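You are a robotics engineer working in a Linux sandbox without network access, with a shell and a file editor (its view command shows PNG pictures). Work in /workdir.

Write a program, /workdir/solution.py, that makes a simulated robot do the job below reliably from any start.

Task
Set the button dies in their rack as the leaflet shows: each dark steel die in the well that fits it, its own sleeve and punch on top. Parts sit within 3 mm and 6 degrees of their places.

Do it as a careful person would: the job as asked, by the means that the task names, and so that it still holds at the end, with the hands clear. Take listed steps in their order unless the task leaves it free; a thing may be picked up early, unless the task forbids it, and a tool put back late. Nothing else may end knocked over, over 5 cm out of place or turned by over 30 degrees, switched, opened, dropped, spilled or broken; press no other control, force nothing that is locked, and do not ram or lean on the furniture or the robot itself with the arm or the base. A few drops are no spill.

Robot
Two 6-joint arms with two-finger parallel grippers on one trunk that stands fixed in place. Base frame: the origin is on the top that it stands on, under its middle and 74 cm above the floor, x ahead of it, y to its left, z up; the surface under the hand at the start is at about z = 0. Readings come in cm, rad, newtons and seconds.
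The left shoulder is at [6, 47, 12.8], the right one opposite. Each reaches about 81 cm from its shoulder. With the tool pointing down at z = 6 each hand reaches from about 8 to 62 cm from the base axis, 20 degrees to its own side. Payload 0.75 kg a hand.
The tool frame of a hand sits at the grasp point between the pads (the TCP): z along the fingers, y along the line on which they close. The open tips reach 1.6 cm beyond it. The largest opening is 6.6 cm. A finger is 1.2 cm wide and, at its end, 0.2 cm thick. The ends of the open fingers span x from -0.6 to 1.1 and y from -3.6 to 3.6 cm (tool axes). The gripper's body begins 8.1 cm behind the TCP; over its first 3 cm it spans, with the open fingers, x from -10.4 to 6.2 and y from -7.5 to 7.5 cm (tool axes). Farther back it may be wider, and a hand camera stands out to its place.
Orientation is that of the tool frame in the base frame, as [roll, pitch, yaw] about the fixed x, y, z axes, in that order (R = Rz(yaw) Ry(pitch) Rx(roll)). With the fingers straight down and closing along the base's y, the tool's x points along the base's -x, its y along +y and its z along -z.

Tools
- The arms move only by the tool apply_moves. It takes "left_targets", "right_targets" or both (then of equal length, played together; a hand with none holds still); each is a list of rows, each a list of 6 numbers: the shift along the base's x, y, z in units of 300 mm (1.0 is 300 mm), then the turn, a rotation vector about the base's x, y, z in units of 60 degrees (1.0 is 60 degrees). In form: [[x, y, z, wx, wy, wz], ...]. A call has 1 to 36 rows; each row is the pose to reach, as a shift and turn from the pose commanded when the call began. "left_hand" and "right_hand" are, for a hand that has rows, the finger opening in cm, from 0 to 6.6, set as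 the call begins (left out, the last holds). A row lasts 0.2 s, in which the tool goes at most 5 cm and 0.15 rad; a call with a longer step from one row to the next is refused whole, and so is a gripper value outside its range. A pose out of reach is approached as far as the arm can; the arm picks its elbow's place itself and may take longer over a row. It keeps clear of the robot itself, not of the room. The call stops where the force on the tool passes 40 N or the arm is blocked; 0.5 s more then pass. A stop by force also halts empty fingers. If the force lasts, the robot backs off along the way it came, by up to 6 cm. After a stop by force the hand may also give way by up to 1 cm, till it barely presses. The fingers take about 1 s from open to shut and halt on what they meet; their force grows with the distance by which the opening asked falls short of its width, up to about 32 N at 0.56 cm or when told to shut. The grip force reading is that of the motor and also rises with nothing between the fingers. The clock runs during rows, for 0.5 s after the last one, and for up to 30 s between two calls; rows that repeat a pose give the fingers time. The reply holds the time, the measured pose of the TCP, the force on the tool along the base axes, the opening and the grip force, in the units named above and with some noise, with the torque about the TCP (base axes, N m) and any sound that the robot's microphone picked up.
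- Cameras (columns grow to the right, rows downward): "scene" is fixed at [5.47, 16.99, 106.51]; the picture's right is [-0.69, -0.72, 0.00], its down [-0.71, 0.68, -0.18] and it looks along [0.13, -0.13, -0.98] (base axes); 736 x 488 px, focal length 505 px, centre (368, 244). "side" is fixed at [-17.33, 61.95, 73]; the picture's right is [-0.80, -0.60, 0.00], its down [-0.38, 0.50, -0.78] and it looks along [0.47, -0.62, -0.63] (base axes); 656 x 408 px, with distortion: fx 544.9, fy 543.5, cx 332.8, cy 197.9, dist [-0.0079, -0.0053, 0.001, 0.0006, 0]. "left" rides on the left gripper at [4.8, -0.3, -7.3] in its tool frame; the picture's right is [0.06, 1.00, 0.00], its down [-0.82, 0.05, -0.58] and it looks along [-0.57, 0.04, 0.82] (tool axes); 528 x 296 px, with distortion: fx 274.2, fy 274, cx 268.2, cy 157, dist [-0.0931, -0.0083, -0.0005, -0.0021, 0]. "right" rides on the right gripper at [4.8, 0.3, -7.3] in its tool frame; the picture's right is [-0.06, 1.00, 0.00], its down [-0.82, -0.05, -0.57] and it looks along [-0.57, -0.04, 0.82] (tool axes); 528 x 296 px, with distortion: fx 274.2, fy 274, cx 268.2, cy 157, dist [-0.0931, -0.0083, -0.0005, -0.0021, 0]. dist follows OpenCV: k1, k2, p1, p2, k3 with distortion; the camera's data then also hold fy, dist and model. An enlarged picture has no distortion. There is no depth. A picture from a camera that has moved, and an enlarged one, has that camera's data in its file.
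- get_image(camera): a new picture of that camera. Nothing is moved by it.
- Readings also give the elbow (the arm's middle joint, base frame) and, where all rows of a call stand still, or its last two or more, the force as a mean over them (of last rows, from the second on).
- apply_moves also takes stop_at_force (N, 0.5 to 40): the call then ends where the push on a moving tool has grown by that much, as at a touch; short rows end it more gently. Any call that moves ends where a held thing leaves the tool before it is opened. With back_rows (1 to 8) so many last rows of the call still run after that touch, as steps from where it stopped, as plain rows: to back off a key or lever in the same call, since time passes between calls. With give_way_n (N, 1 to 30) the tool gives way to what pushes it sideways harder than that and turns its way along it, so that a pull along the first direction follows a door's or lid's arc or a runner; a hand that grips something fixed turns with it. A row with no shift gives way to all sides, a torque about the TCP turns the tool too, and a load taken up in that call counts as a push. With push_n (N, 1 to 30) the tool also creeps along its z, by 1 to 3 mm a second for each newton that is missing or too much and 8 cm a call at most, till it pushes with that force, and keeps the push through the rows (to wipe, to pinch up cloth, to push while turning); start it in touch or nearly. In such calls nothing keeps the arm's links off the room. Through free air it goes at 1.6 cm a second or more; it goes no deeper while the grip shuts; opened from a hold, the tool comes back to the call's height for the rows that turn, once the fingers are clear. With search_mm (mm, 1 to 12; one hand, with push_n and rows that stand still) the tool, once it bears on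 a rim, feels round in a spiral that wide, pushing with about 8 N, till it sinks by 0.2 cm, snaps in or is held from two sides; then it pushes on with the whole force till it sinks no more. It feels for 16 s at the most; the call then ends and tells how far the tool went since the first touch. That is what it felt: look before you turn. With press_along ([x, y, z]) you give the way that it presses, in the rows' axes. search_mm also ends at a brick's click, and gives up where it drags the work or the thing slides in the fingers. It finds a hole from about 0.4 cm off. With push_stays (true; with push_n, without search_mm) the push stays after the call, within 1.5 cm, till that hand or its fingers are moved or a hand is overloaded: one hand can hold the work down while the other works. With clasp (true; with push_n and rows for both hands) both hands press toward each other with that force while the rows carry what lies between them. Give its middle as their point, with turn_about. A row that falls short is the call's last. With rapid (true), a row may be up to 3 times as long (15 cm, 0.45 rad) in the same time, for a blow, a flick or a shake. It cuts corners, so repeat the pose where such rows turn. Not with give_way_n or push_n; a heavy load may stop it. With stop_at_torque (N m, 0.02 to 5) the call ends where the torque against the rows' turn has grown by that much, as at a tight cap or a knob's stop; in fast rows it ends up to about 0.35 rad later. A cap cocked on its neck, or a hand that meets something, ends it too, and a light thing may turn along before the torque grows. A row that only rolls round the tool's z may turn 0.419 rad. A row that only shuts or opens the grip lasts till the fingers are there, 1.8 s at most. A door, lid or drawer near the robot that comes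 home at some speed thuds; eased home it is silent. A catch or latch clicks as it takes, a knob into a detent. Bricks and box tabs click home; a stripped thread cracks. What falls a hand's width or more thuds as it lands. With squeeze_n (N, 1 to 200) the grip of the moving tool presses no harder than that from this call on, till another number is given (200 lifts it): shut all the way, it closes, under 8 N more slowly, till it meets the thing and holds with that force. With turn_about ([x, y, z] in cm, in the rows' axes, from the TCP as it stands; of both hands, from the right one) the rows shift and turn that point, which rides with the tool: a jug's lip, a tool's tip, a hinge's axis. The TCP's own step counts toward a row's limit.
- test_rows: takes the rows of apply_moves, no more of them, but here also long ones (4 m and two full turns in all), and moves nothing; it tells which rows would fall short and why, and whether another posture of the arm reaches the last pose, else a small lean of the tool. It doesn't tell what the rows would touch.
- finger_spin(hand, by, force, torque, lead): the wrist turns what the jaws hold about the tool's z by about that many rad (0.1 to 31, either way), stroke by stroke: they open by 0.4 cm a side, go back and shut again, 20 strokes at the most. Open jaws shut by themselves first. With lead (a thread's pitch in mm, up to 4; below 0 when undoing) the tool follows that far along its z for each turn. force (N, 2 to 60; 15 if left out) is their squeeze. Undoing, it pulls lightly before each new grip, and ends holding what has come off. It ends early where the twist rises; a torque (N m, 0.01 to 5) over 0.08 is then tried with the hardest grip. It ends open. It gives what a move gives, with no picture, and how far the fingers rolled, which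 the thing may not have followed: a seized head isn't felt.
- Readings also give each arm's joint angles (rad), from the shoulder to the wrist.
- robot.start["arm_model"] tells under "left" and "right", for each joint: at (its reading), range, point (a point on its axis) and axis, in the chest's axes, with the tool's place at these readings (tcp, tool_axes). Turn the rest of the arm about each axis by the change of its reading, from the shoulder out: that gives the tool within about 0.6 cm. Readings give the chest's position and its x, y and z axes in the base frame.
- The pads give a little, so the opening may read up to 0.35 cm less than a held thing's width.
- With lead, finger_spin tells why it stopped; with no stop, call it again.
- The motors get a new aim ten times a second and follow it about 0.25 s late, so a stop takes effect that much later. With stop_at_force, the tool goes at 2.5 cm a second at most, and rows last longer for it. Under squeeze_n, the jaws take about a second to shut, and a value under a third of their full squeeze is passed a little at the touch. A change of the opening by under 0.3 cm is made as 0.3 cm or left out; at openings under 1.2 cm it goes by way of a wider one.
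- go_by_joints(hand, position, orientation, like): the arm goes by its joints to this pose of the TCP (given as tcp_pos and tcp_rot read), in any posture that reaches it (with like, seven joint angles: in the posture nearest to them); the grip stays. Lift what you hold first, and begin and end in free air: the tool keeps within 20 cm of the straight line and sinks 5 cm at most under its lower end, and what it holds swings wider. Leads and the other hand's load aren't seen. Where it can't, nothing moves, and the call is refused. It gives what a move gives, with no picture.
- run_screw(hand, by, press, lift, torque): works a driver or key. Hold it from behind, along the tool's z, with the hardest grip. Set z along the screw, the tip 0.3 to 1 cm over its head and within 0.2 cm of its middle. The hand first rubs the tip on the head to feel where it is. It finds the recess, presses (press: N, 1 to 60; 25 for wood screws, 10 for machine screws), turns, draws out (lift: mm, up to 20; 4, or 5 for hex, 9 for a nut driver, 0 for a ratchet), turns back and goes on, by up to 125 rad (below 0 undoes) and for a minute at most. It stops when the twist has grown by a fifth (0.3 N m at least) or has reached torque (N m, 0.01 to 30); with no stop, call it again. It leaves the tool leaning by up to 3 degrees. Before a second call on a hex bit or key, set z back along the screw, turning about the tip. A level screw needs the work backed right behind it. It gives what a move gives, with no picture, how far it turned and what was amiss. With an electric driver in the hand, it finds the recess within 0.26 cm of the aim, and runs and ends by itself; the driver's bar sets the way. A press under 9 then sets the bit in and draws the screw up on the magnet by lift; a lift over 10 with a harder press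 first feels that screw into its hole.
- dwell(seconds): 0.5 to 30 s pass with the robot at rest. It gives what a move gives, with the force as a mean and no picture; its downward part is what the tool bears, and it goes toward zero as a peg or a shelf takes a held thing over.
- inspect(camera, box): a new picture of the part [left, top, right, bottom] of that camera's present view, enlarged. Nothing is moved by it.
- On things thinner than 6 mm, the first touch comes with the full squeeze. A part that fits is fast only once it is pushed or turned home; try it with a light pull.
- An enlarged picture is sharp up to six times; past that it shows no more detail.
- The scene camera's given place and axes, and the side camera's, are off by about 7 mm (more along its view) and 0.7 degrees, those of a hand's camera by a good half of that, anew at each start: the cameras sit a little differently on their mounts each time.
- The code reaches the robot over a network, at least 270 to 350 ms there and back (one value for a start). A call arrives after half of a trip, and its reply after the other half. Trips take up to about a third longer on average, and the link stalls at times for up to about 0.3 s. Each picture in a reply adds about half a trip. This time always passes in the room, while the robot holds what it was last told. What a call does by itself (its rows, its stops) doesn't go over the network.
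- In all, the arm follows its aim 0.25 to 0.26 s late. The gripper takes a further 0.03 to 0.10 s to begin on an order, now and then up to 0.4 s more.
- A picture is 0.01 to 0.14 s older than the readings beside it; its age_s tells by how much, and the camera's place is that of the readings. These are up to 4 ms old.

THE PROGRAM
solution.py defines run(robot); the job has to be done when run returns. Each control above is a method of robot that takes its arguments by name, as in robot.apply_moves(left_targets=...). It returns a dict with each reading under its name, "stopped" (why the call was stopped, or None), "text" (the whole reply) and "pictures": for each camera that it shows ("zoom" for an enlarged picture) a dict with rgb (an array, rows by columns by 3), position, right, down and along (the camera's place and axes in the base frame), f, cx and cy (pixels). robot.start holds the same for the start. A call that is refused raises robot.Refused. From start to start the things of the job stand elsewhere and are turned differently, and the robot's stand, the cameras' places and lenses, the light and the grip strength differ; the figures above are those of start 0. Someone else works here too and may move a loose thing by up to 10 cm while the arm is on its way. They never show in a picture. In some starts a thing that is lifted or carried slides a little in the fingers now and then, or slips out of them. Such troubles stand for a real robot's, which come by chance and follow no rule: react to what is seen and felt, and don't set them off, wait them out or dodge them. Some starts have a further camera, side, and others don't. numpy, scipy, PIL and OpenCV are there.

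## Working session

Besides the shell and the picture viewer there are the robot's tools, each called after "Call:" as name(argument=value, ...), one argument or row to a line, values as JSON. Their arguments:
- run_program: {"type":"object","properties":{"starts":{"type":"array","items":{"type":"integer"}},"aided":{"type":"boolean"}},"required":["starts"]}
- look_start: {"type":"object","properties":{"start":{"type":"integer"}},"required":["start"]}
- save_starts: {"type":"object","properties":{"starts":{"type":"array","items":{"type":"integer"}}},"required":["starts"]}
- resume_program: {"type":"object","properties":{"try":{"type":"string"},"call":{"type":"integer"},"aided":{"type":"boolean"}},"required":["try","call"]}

Start 0 reads:
time_s: 0.0
left_tcp_pos: [33.05, 12.3, 22.73]
left_tcp_rot: [3.129, -0.01, 3.136]
left_force: [0.7, 0.5, 0.5]
left_ft_torque: [-0.04, 0.0, 0.01]
left_width: 6.61
left_grip_force: 0.1
left_joint angles: [0.909, 0.297, 0.0, 1.175, 0.0, 1.686, 0.904]
left_elbow: [14.89, 35.61, 39.78]
right_tcp_pos: [32.41, -13.96, 26.92]
right_tcp_rot: [-3.131, -0.007, -3.138]
right_force: [-0.5, 0.1, 0.0]
right_ft_torque: [-0.02, -0.01, 0.02]
right_width: 6.61
right_grip_force: 0.1
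right_joint angles: [0.897, 0.255, 0.0, 1.096, 0.0, 1.805, 0.892]
right_elbow: [14.31, -36.59, 40.31]
chest position: [-0.01, -0.01, 12.8]
chest axes: [[1.0, -0.0004, 0.0], [0.0004, 1.0, 0.0], [0.0, 0.0, 1.0]]
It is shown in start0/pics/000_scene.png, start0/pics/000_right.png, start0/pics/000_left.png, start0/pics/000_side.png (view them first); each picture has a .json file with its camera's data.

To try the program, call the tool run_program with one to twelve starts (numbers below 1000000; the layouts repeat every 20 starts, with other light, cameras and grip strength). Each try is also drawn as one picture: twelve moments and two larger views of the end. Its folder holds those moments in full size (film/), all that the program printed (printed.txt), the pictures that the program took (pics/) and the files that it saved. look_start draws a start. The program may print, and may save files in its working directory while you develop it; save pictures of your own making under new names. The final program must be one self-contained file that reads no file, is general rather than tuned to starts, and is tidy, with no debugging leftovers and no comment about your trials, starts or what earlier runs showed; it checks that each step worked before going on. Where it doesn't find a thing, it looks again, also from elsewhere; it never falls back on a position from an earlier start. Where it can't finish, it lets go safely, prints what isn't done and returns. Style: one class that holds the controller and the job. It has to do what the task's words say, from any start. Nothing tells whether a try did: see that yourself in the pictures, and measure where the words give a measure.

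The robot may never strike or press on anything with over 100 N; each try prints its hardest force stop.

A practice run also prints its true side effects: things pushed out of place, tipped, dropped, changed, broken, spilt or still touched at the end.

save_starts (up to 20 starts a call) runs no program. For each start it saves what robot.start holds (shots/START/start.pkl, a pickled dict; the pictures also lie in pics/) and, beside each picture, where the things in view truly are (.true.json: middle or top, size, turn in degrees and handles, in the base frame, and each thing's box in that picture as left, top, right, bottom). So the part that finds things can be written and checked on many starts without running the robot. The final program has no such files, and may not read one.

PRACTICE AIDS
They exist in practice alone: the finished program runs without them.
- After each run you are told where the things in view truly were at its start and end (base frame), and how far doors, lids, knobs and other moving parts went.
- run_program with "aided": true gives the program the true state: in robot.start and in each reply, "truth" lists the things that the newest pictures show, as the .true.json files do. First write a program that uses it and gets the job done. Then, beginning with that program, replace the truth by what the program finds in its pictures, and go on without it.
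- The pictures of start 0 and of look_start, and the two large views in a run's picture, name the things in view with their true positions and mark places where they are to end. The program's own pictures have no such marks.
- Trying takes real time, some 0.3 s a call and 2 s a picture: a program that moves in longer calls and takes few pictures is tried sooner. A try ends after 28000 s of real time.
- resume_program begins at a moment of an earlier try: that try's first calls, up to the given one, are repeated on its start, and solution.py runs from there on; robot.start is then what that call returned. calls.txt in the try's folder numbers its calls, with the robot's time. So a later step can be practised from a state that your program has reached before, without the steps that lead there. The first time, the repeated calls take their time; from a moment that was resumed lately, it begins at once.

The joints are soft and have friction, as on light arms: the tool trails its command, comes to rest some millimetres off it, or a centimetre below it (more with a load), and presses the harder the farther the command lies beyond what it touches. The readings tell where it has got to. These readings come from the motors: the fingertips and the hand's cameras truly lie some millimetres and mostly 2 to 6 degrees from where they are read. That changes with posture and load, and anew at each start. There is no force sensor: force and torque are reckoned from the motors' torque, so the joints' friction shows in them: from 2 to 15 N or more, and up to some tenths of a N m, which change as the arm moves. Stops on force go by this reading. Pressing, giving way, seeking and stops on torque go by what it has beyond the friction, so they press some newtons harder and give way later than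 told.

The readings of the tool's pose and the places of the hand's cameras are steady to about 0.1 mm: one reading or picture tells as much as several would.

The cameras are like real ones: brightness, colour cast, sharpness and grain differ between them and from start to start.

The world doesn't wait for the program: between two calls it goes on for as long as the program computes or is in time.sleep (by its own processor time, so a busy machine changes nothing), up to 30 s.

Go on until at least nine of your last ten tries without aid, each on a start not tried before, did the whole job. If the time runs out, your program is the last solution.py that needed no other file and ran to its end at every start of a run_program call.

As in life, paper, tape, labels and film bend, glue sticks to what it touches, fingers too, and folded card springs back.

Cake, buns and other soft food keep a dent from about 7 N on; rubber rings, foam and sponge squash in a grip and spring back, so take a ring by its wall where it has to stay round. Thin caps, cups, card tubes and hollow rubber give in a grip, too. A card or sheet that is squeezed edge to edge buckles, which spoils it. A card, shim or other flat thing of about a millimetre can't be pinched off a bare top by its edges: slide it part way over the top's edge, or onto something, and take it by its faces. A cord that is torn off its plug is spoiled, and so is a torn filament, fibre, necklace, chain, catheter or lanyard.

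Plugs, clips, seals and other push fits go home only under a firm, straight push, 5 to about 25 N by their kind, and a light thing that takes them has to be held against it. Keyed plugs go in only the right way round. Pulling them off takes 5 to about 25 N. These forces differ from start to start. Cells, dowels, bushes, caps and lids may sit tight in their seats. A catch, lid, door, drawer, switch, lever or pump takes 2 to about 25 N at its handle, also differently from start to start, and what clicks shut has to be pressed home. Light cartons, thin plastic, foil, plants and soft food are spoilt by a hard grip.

```bash
cd /workdir; ls -laR . | head -50; cat start0/pics/*.json; nproc; free -g; python3 -c "import cv2, scipy, numpy; print(cv2.__version__, scipy.__version__, numpy.__version__)"; pip list 2>/dev/null
```

```text
.:
total 16
drwxr-xr-x  4 agent agent 4096 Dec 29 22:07 .
drwxr-xr-x 22 root  root  4096 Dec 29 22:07 ..
drwxr-xr-x  2 agent agent 4096 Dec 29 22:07 pics
drwxr-xr-x  3 agent agent 4096 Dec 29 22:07 start0

./pics:
total 8
drwxr-xr-x 2 agent agent 4096 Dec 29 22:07 .
drwxr-xr-x 4 agent agent 4096 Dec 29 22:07 ..

./start0:
total 12
drwxr-xr-x 3 agent agent 4096 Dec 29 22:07 .
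drwxr-xr-x 4 agent agent 4096 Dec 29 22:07 ..
drwxr-xr-x 2 agent agent 4096 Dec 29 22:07 pics

./start0/pics:
total 1460
drwxr-xr-x 2 agent agent   4096 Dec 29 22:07 .
drwxr-xr-x 3 agent agent   4096 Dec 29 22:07 ..
-rw-r--r-- 1 agent agent    276 Jan  1  1970 000_left.json
-rw-r--r-- 1 agent agent 238336 Jan  1  1970 000_left.png
-rw-r--r-- 1 agent agent    279 Jan  1  1970 000_right.json
-rw-r--r-- 1 agent agent 243986 Jan  1  1970 000_right.png
-rw-r--r-- 1 agent agent    195 Jan  1  1970 000_scene.json
-rw-r--r-- 1 agent agent 573747 Jan  1  1970 000_scene.png
-rw-r--r-- 1 agent agent    274 Jan  1  1970 000_side.json
-rw-r--r-- 1 agent agent 402845 Jan  1  1970 000_side.png
{"position": [28.26, 11.99, 30.03], "right": [-0.0551, 0.9984, 0.0126], "down": [0.8221, 0.0382, 0.5681], "along": [0.5667, 0.0417, -0.8229], "f": 274.2, "cx": 268.2, "cy": 157.0, "fy": 274.0, "dist": [-0.0931, -0.0083, -0.0005, -0.0021, 0], "model": "radial", "age_s": 0.047}{"position": [27.65, -13.66, 34.28], "right": [0.0567, 0.9983, -0.0126], "down": [0.8209, -0.0394, 0.5697], "along": [0.5683, -0.0426, -0.8217], "f": 274.2, "cx": 268.2, "cy": 157.0, "fy": 274.0, "dist": [-0.0931, -0.0083, -0.0005, -0.0021, 0], "model": "radial", "age_s": 0.047}{"position": [5.47, 16.99, 106.51], "right": [-0.6916, -0.7223, 0.0], "down": [-0.7099, 0.6797, -0.1844], "along": [0.1332, -0.1275, -0.9829], "f": 504.7, "cx": 368.0, "cy": 244.0, "age_s": 0.09}{"position": [-17.33, 61.95, 73.0], "right": [-0.7976, -0.6032, 0.0], "down": [-0.3799, 0.5023, -0.7768], "along": [0.4686, -0.6196, -0.6297], "f": 544.9, "cx": 332.8, "cy": 197.9, "fy": 543.5, "dist": [-0.0079, -0.0053, 0.001, 0.0006, 0], "model": "radial", "age_s": 0.069}2
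               total        used        free      shared  buff/cache   available
Mem:               3           0           3           0           0           3
Swap:              0           0           0
4.12.0 1.16.1 2.3.5
```

View /workdir/start0/pics/000_scene.png

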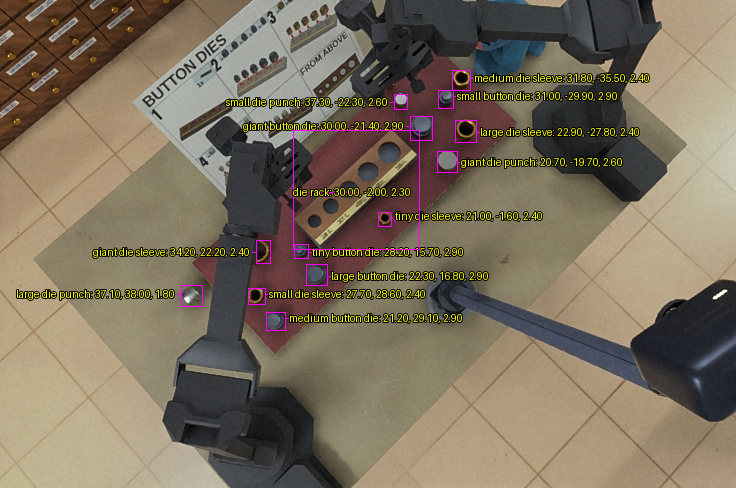

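View /workdir/start0/pics/000_right.png

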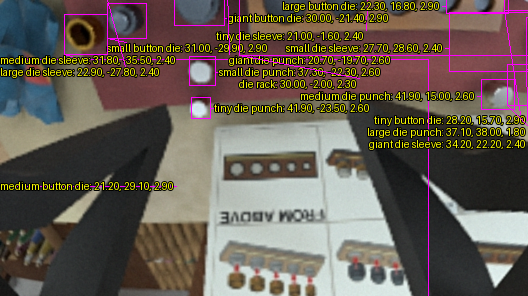

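View /workdir/start0/pics/000_left.png

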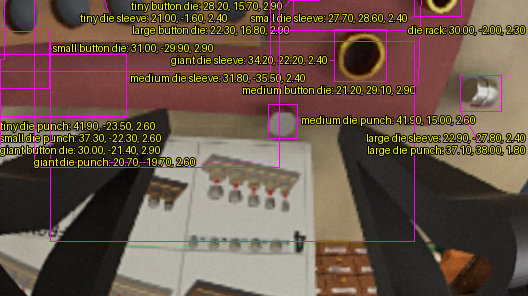

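View /workdir/start0/pics/000_side.png

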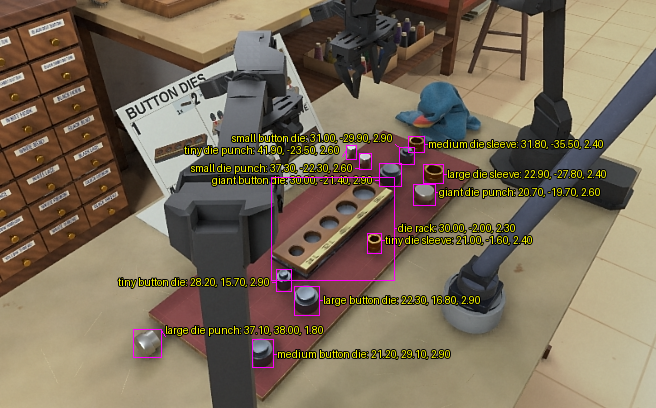

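Call:
save_starts(
  starts=[0,1,2,3,4,5,6,7,8,9,10,11,12,13,14,15,16,17,18,19],
)

```text
shots/0: start.pkl, pics/000_scene.true.json, pics/000_right.true.json, pics/000_left.true.json, pics/000_side.true.json
shots/1: start.pkl, pics/000_scene.true.json, pics/000_right.true.json, pics/000_left.true.json, pics/000_side.true.json
shots/2: start.pkl, pics/000_scene.true.json, pics/000_right.true.json, pics/000_left.true.json, pics/000_side.true.json
shots/3: start.pkl, pics/000_scene.true.json, pics/000_right.true.json, pics/000_left.true.json, pics/000_side.true.json
shots/4: start.pkl, pics/000_scene.true.json, pics/000_right.true.json, pics/000_left.true.json, pics/000_side.true.json
shots/5: start.pkl, pics/000_scene.true.json, pics/000_right.true.json, pics/000_left.true.json, pics/000_side.true.json
shots/6: start.pkl, pics/000_scene.true.json, pics/000_right.true.json, pics/000_left.true.json, pics/000_side.true.json
shots/7: start.pkl, pics/000_scene.true.json, pics/000_right.true.json, pics/000_left.true.json, pics/000_side.true.json
shots/8: start.pkl, pics/000_scene.true.json, pics/000_right.true.json, pics/000_left.true.json, pics/000_side.true.json
shots/9: start.pkl, pics/000_scene.true.json, pics/000_right.true.json, pics/000_left.true.json, pics/000_side.true.json
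shots/10: start.pkl, pics/000_scene.true.json, pics/000_right.true.json, pics/000_left.true.json, pics/000_side.true.json
shots/11: start.pkl, pics/000_scene.true.json, pics/000_right.true.json, pics/000_left.true.json, pics/000_side.true.json
shots/12: start.pkl, pics/000_scene.true.json, pics/000_right.true.json, pics/000_left.true.json, pics/000_side.true.json
shots/13: start.pkl, pics/000_scene.true.json, pics/000_right.true.json, pics/000_left.true.json, pics/000_side.true.json
shots/14: start.pkl, pics/000_scene.true.json, pics/000_right.true.json, pics/000_left.true.json, pics/000_side.true.json
shots/15: start.pkl, pics/000_scene.true.json, pics/000_right.true.json, pics/000_left.true.json, pics/000_side.true.json
shots/16: start.pkl, pics/000_scene.true.json, pics/000_right.true.json, pics/000_left.true.json, pics/000_side.true.json
shots/17: start.pkl, pics/000_scene.true.json, pics/000_right.true.json, pics/000_left.true.json, pics/000_side.true.json
shots/18: start.pkl, pics/000_scene.true.json, pics/000_right.true.json, pics/000_left.true.json, pics/000_side.true.json
shots/19: start.pkl, pics/000_scene.true.json, pics/000_right.true.json, pics/000_left.true.json, pics/000_side.true.json
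```

```bash
cd /workdir; ls shots/0 shots/0/pics; cat shots/0/pics/000_scene.true.json; python3 -c "
import pickle
d=pickle.load(open('shots/0/start.pkl','rb'))
for k,v in d.items():
    if k=='pictures':
        for c,p in v.items(): print(c,{a:(b.shape if a=='rgb' else b) for a,b in p.items()})
    else: print(k,':',v)
"
```

```text
shots/0:
pics
start.pkl

shots/0/pics:
000_left.json
000_left.png
000_left.true.json
000_right.json
000_right.png
000_right.true.json
000_scene.json
000_scene.png
000_scene.true.json
000_side.json
000_side.png
000_side.true.json
{"time_s": 0.0, "things": [{"name": "tiny button die", "centre": [28.2, 15.7, 2.9], "size": [2.6, 2.6, 3.3], "yaw": 60.0, "tilt": 0, "foot_top_z": [1.2, 4.5], "box": [294, 244, 308, 258]}, {"name": "tiny die sleeve", "centre": [21.0, -1.6, 2.4], "size": [2.6, 2.6, 2.4], "yaw": -63.0, "tilt": 0, "foot_top_z": [1.2, 3.6], "box": [378, 212, 391, 226]}, {"name": "tiny die punch", "centre": [41.9, -23.5, 2.6], "size": [2.2, 2.2, 2.8], "yaw": 84.0, "tilt": 0, "foot_top_z": [1.2, 4.0]}, {"name": "small button die", "centre": [31.0, -29.9, 2.9], "size": [3.1, 3.1, 3.3], "yaw": -74.0, "tilt": 0, "foot_top_z": [1.2, 4.5], "box": [438, 90, 453, 108]}, {"name": "small die sleeve", "centre": [27.7, 28.6, 2.4], "size": [3.1, 3.1, 2.4], "yaw": 61.0, "tilt": 0, "foot_top_z": [1.2, 3.6], "box": [248, 288, 265, 304]}, {"name": "small die punch", "centre": [37.3, -22.3, 2.6], "size": [2.7, 2.7, 2.8], "yaw": -116.0, "tilt": 0, "foot_top_z": [1.2, 4.0], "box": [394, 94, 407, 109]}, {"name": "medium button die", "centre": [21.2, 29.1, 2.9], "size": [3.6, 3.6, 3.3], "yaw": -15.0, "tilt": 0, "foot_top_z": [1.2, 4.5], "box": [266, 312, 285, 330]}, {"name": "medium die sleeve", "centre": [31.8, -35.5, 2.4], "size": [3.6, 3.6, 2.4], "yaw":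 -69.0, "tilt": 0, "foot_top_z": [1.2, 3.6], "box": [452, 70, 470, 90]}, {"name": "medium die punch", "centre": [41.9, 15.0, 2.6], "size": [3.2, 3.2, 2.8], "yaw": -105.0, "tilt": 0, "foot_top_z": [1.2, 4.0]}, {"name": "large button die", "centre": [22.3, 16.8, 2.9], "size": [4.1, 4.1, 3.3], "yaw": -168.0, "tilt": 0, "foot_top_z": [1.2, 4.5], "box": [306, 264, 327, 285]}, {"name": "large die sleeve", "centre": [22.9, -27.8, 2.4], "size": [4.1, 4.1, 2.4], "yaw": 113.0, "tilt": 0, "foot_top_z": [1.2, 3.6], "box": [455, 120, 476, 142]}, {"name": "large die punch", "centre": [37.1, 38.0, 1.8], "size": [3.7, 3.7, 2.8], "yaw": 176.0, "tilt": 90, "foot_top_z": [-0.3, 3.9], "box": [181, 285, 202, 306]}, {"name": "giant button die", "centre": [30.0, -21.4, 2.9], "size": [4.6, 4.6, 3.3], "yaw": -90.0, "tilt": 0, "foot_top_z": [1.2, 4.5], "box": [410, 116, 432, 140]}, {"name": "giant die sleeve", "centre": [34.2, 22.2, 2.4], "size": [4.6, 4.6, 2.4], "yaw": -15.0, "tilt": 0, "foot_top_z": [1.2, 3.6], "box": [256, 240, 270, 263]}, {"name": "giant die punch", "centre": [20.7, -19.7, 2.6], "size": [4.2, 4.2, 2.8], "yaw": 87.0, "tilt": 0, "foot_top_z": [1.2, 4.0], "box": [437, 151, 457, 172]}, {"name": "die rack", "centre": [30.0, -2.0, 2.3], "size": [29.0, 8.6, 2.2], "yaw": -90.0, "tilt": 0, "foot_top_z": [1.2, 3.4], "box": [293, 130, 419, 249]}]}stopped : None
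text : time_s: 0.0
left_tcp_pos: [33.05, 12.3, 22.73]
left_tcp_rot: [3.129, -0.01, 3.136]
left_force: [0.7, 0.5, 0.5]
left_ft_torque: [-0.04, 0.0, 0.01]
left_width: 6.61
left_grip_force: 0.1
left_joint angles: [0.909, 0.297, 0.0, 1.175, 0.0, 1.686, 0.904]
left_elbow: [14.89, 35.61, 39.78]
right_tcp_pos: [32.41, -13.96, 26.92]
right_tcp_rot: [-3.131, -0.007, -3.138]
right_force: [-0.5, 0.1, 0.0]
right_ft_torque: [-0.02, -0.01, 0.02]
right_width: 6.61
right_grip_force: 0.1
right_joint angles: [0.897, 0.255, 0.0, 1.096, 0.0, 1.805, 0.892]
right_elbow: [14.31, -36.59, 40.31]
chest position: [-0.01, -0.01, 12.8]
chest axes: [[1.0, -0.0004, 0.0], [0.0004, 1.0, 0.0], [0.0, 0.0, 1.0]]
time_s : 0.0
left_tcp_pos : [33.05, 12.3, 22.73]
left_tcp_rot : [3.129, -0.01, 3.136]
left_force : [0.7, 0.5, 0.5]
left_ft_torque : [-0.04, 0.0, 0.01]
left_width : 6.61
left_grip_force : 0.1
left_joint angles : [0.909, 0.297, 0.0, 1.175, 0.0, 1.686, 0.904]
left_elbow : [14.89, 35.61, 39.78]
right_tcp_pos : [32.41, -13.96, 26.92]
right_tcp_rot : [-3.131, -0.007, -3.138]
right_force : [-0.5, 0.1, 0.0]
right_ft_torque : [-0.02, -0.01, 0.02]
right_width : 6.61
right_grip_force : 0.1
right_joint angles : [0.897, 0.255, 0.0, 1.096, 0.0, 1.805, 0.892]
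right_elbow : [14.31, -36.59, 40.31]
chest position : [-0.01, -0.01, 12.8]
chest axes : [[1.0, -0.0004, 0.0], [0.0004, 1.0, 0.0], [0.0, 0.0, 1.0]]
scene {'position': array([  5.47,  16.99, 106.51]), 'right': array([-0.6916, -0.7223,  0.    ]), 'down': array([-0.7099,  0.6797, -0.1844]), 'along': array([ 0.1332, -0.1275, -0.9829]), 'f': 504.7, 'cx': 368.0, 'cy': 244.0, 'age_s': 0.09, 'rgb': (488, 736, 3)}
right {'position': array([ 27.65, -13.66,  34.28]), 'right': array([ 0.0567,  0.9983, -0.0126]), 'down': array([ 0.8209, -0.0394,  0.5697]), 'along': array([ 0.5683, -0.0426, -0.8217]), 'f': 274.2, 'cx': 268.2, 'cy': 157.0, 'fy': 274.0, 'dist': array([-0.0931, -0.0083, -0.0005, -0.0021,  0.    ]), 'model': 'radial', 'age_s': 0.047, 'rgb': (296, 528, 3)}
left {'position': array([28.26, 11.99, 30.03]), 'right': array([-0.0551,  0.9984,  0.0126]), 'down': array([0.8221, 0.0382, 0.5681]), 'along': array([ 0.5667,  0.0417, -0.8229]), 'f': 274.2, 'cx': 268.2, 'cy': 157.0, 'fy': 274.0, 'dist': array([-0.0931, -0.0083, -0.0005, -0.0021,  0.    ]), 'model': 'radial', 'age_s': 0.047, 'rgb': (296, 528, 3)}
side {'position': array([-17.33,  61.95,  73.  ]), 'right': array([-0.7976, -0.6032,  0.    ]), 'down': array([-0.3799,  0.5023, -0.7768]), 'along': array([ 0.4686, -0.6196, -0.6297]), 'f': 544.9, 'cx': 332.8, 'cy': 197.9, 'fy': 543.5, 'dist': array([-0.0079, -0.0053,  0.001 ,  0.0006,  0.    ]), 'model': 'radial', 'age_s': 0.069, 'rgb': (408, 656, 3)}
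arm_model : {'left': {'at': [0.90862, 0.29653, 0.0, 1.17513, 0.00017, 1.68669, 0.90338], 'range': [[-3.05433, 3.05433], [-1.81514, 1.22173], [0.0, 0.0], [0.03491, 3.10669], [-3.05433, 3.05433], [-1.8326, 2.19911], [-3.05433, 3.05433]], 'point': [[6.0, 47.0, -4.8], [6.0, 47.0, 0.0], [6.0, 47.0, 0.0], [14.89, 35.6, 26.95], [27.13, 19.9, 28.93], [33.25, 12.05, 29.92], [33.14, 12.19, 19.45]], 'axis': [[0.0, 0.0, -1.0], [0.7886, 0.6149, 0.0], [0.0, 0.0, 0.0], [0.7886, 0.6149, 0.0], [-0.6119, 0.7847, -0.099], [0.7886, 0.6149, -0.0001], [0.0104, -0.0131, 0.9999]], 'slides': [False, False, False, False, False, False, False], 'tcp': [33.05, 12.31, 9.95], 'tool_axes': [[-0.9999, 0.0044, 0.0096], [0.0045, 0.9999, 0.0131], [-0.0096, 0.0131, -0.9999]]}, 'right': {'at': [0.89692, 0.25412, 0.0, 1.09607, -0.00035, 1.80537, 0.89274], 'range': [[-3.05433, 3.05433], [-1.81514, 1.22173], [0.0, 0.0], [0.03491, 3.10669], [-3.05433, 3.05433], [-1.8326, 2.19911], [-3.05433, 3.05433]], 'point': [[6.0, -47.0, -4.8], [6.0, -47.0, 0.0], [6.0, -47.0, 0.0], [14.3, -36.6, 27.54], [26.48, -21.35, 31.92], [32.57, -13.73, 34.1], [32.48, -13.84, 23.63]], 'axis': [[0.0, 0.0, 1.0], [-0.7814, 0.6241, 0.0], [0.0, 0.0, 0.0], [-0.7814, 0.6241, 0.0], [0.6089, 0.7625, 0.2187], [-0.7813, 0.6241, -0.0004], [-0.0084, -0.0112, -0.9999]], 'slides': [False, False, False, False, False, False, False], 'tcp': [32.41, -13.95, 14.13], 'tool_axes': [[-1.0, -0.0032, 0.0077], [-0.0033, 0.9999, -0.0112], [-0.0076, -0.0112, -0.9999]]}}
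```

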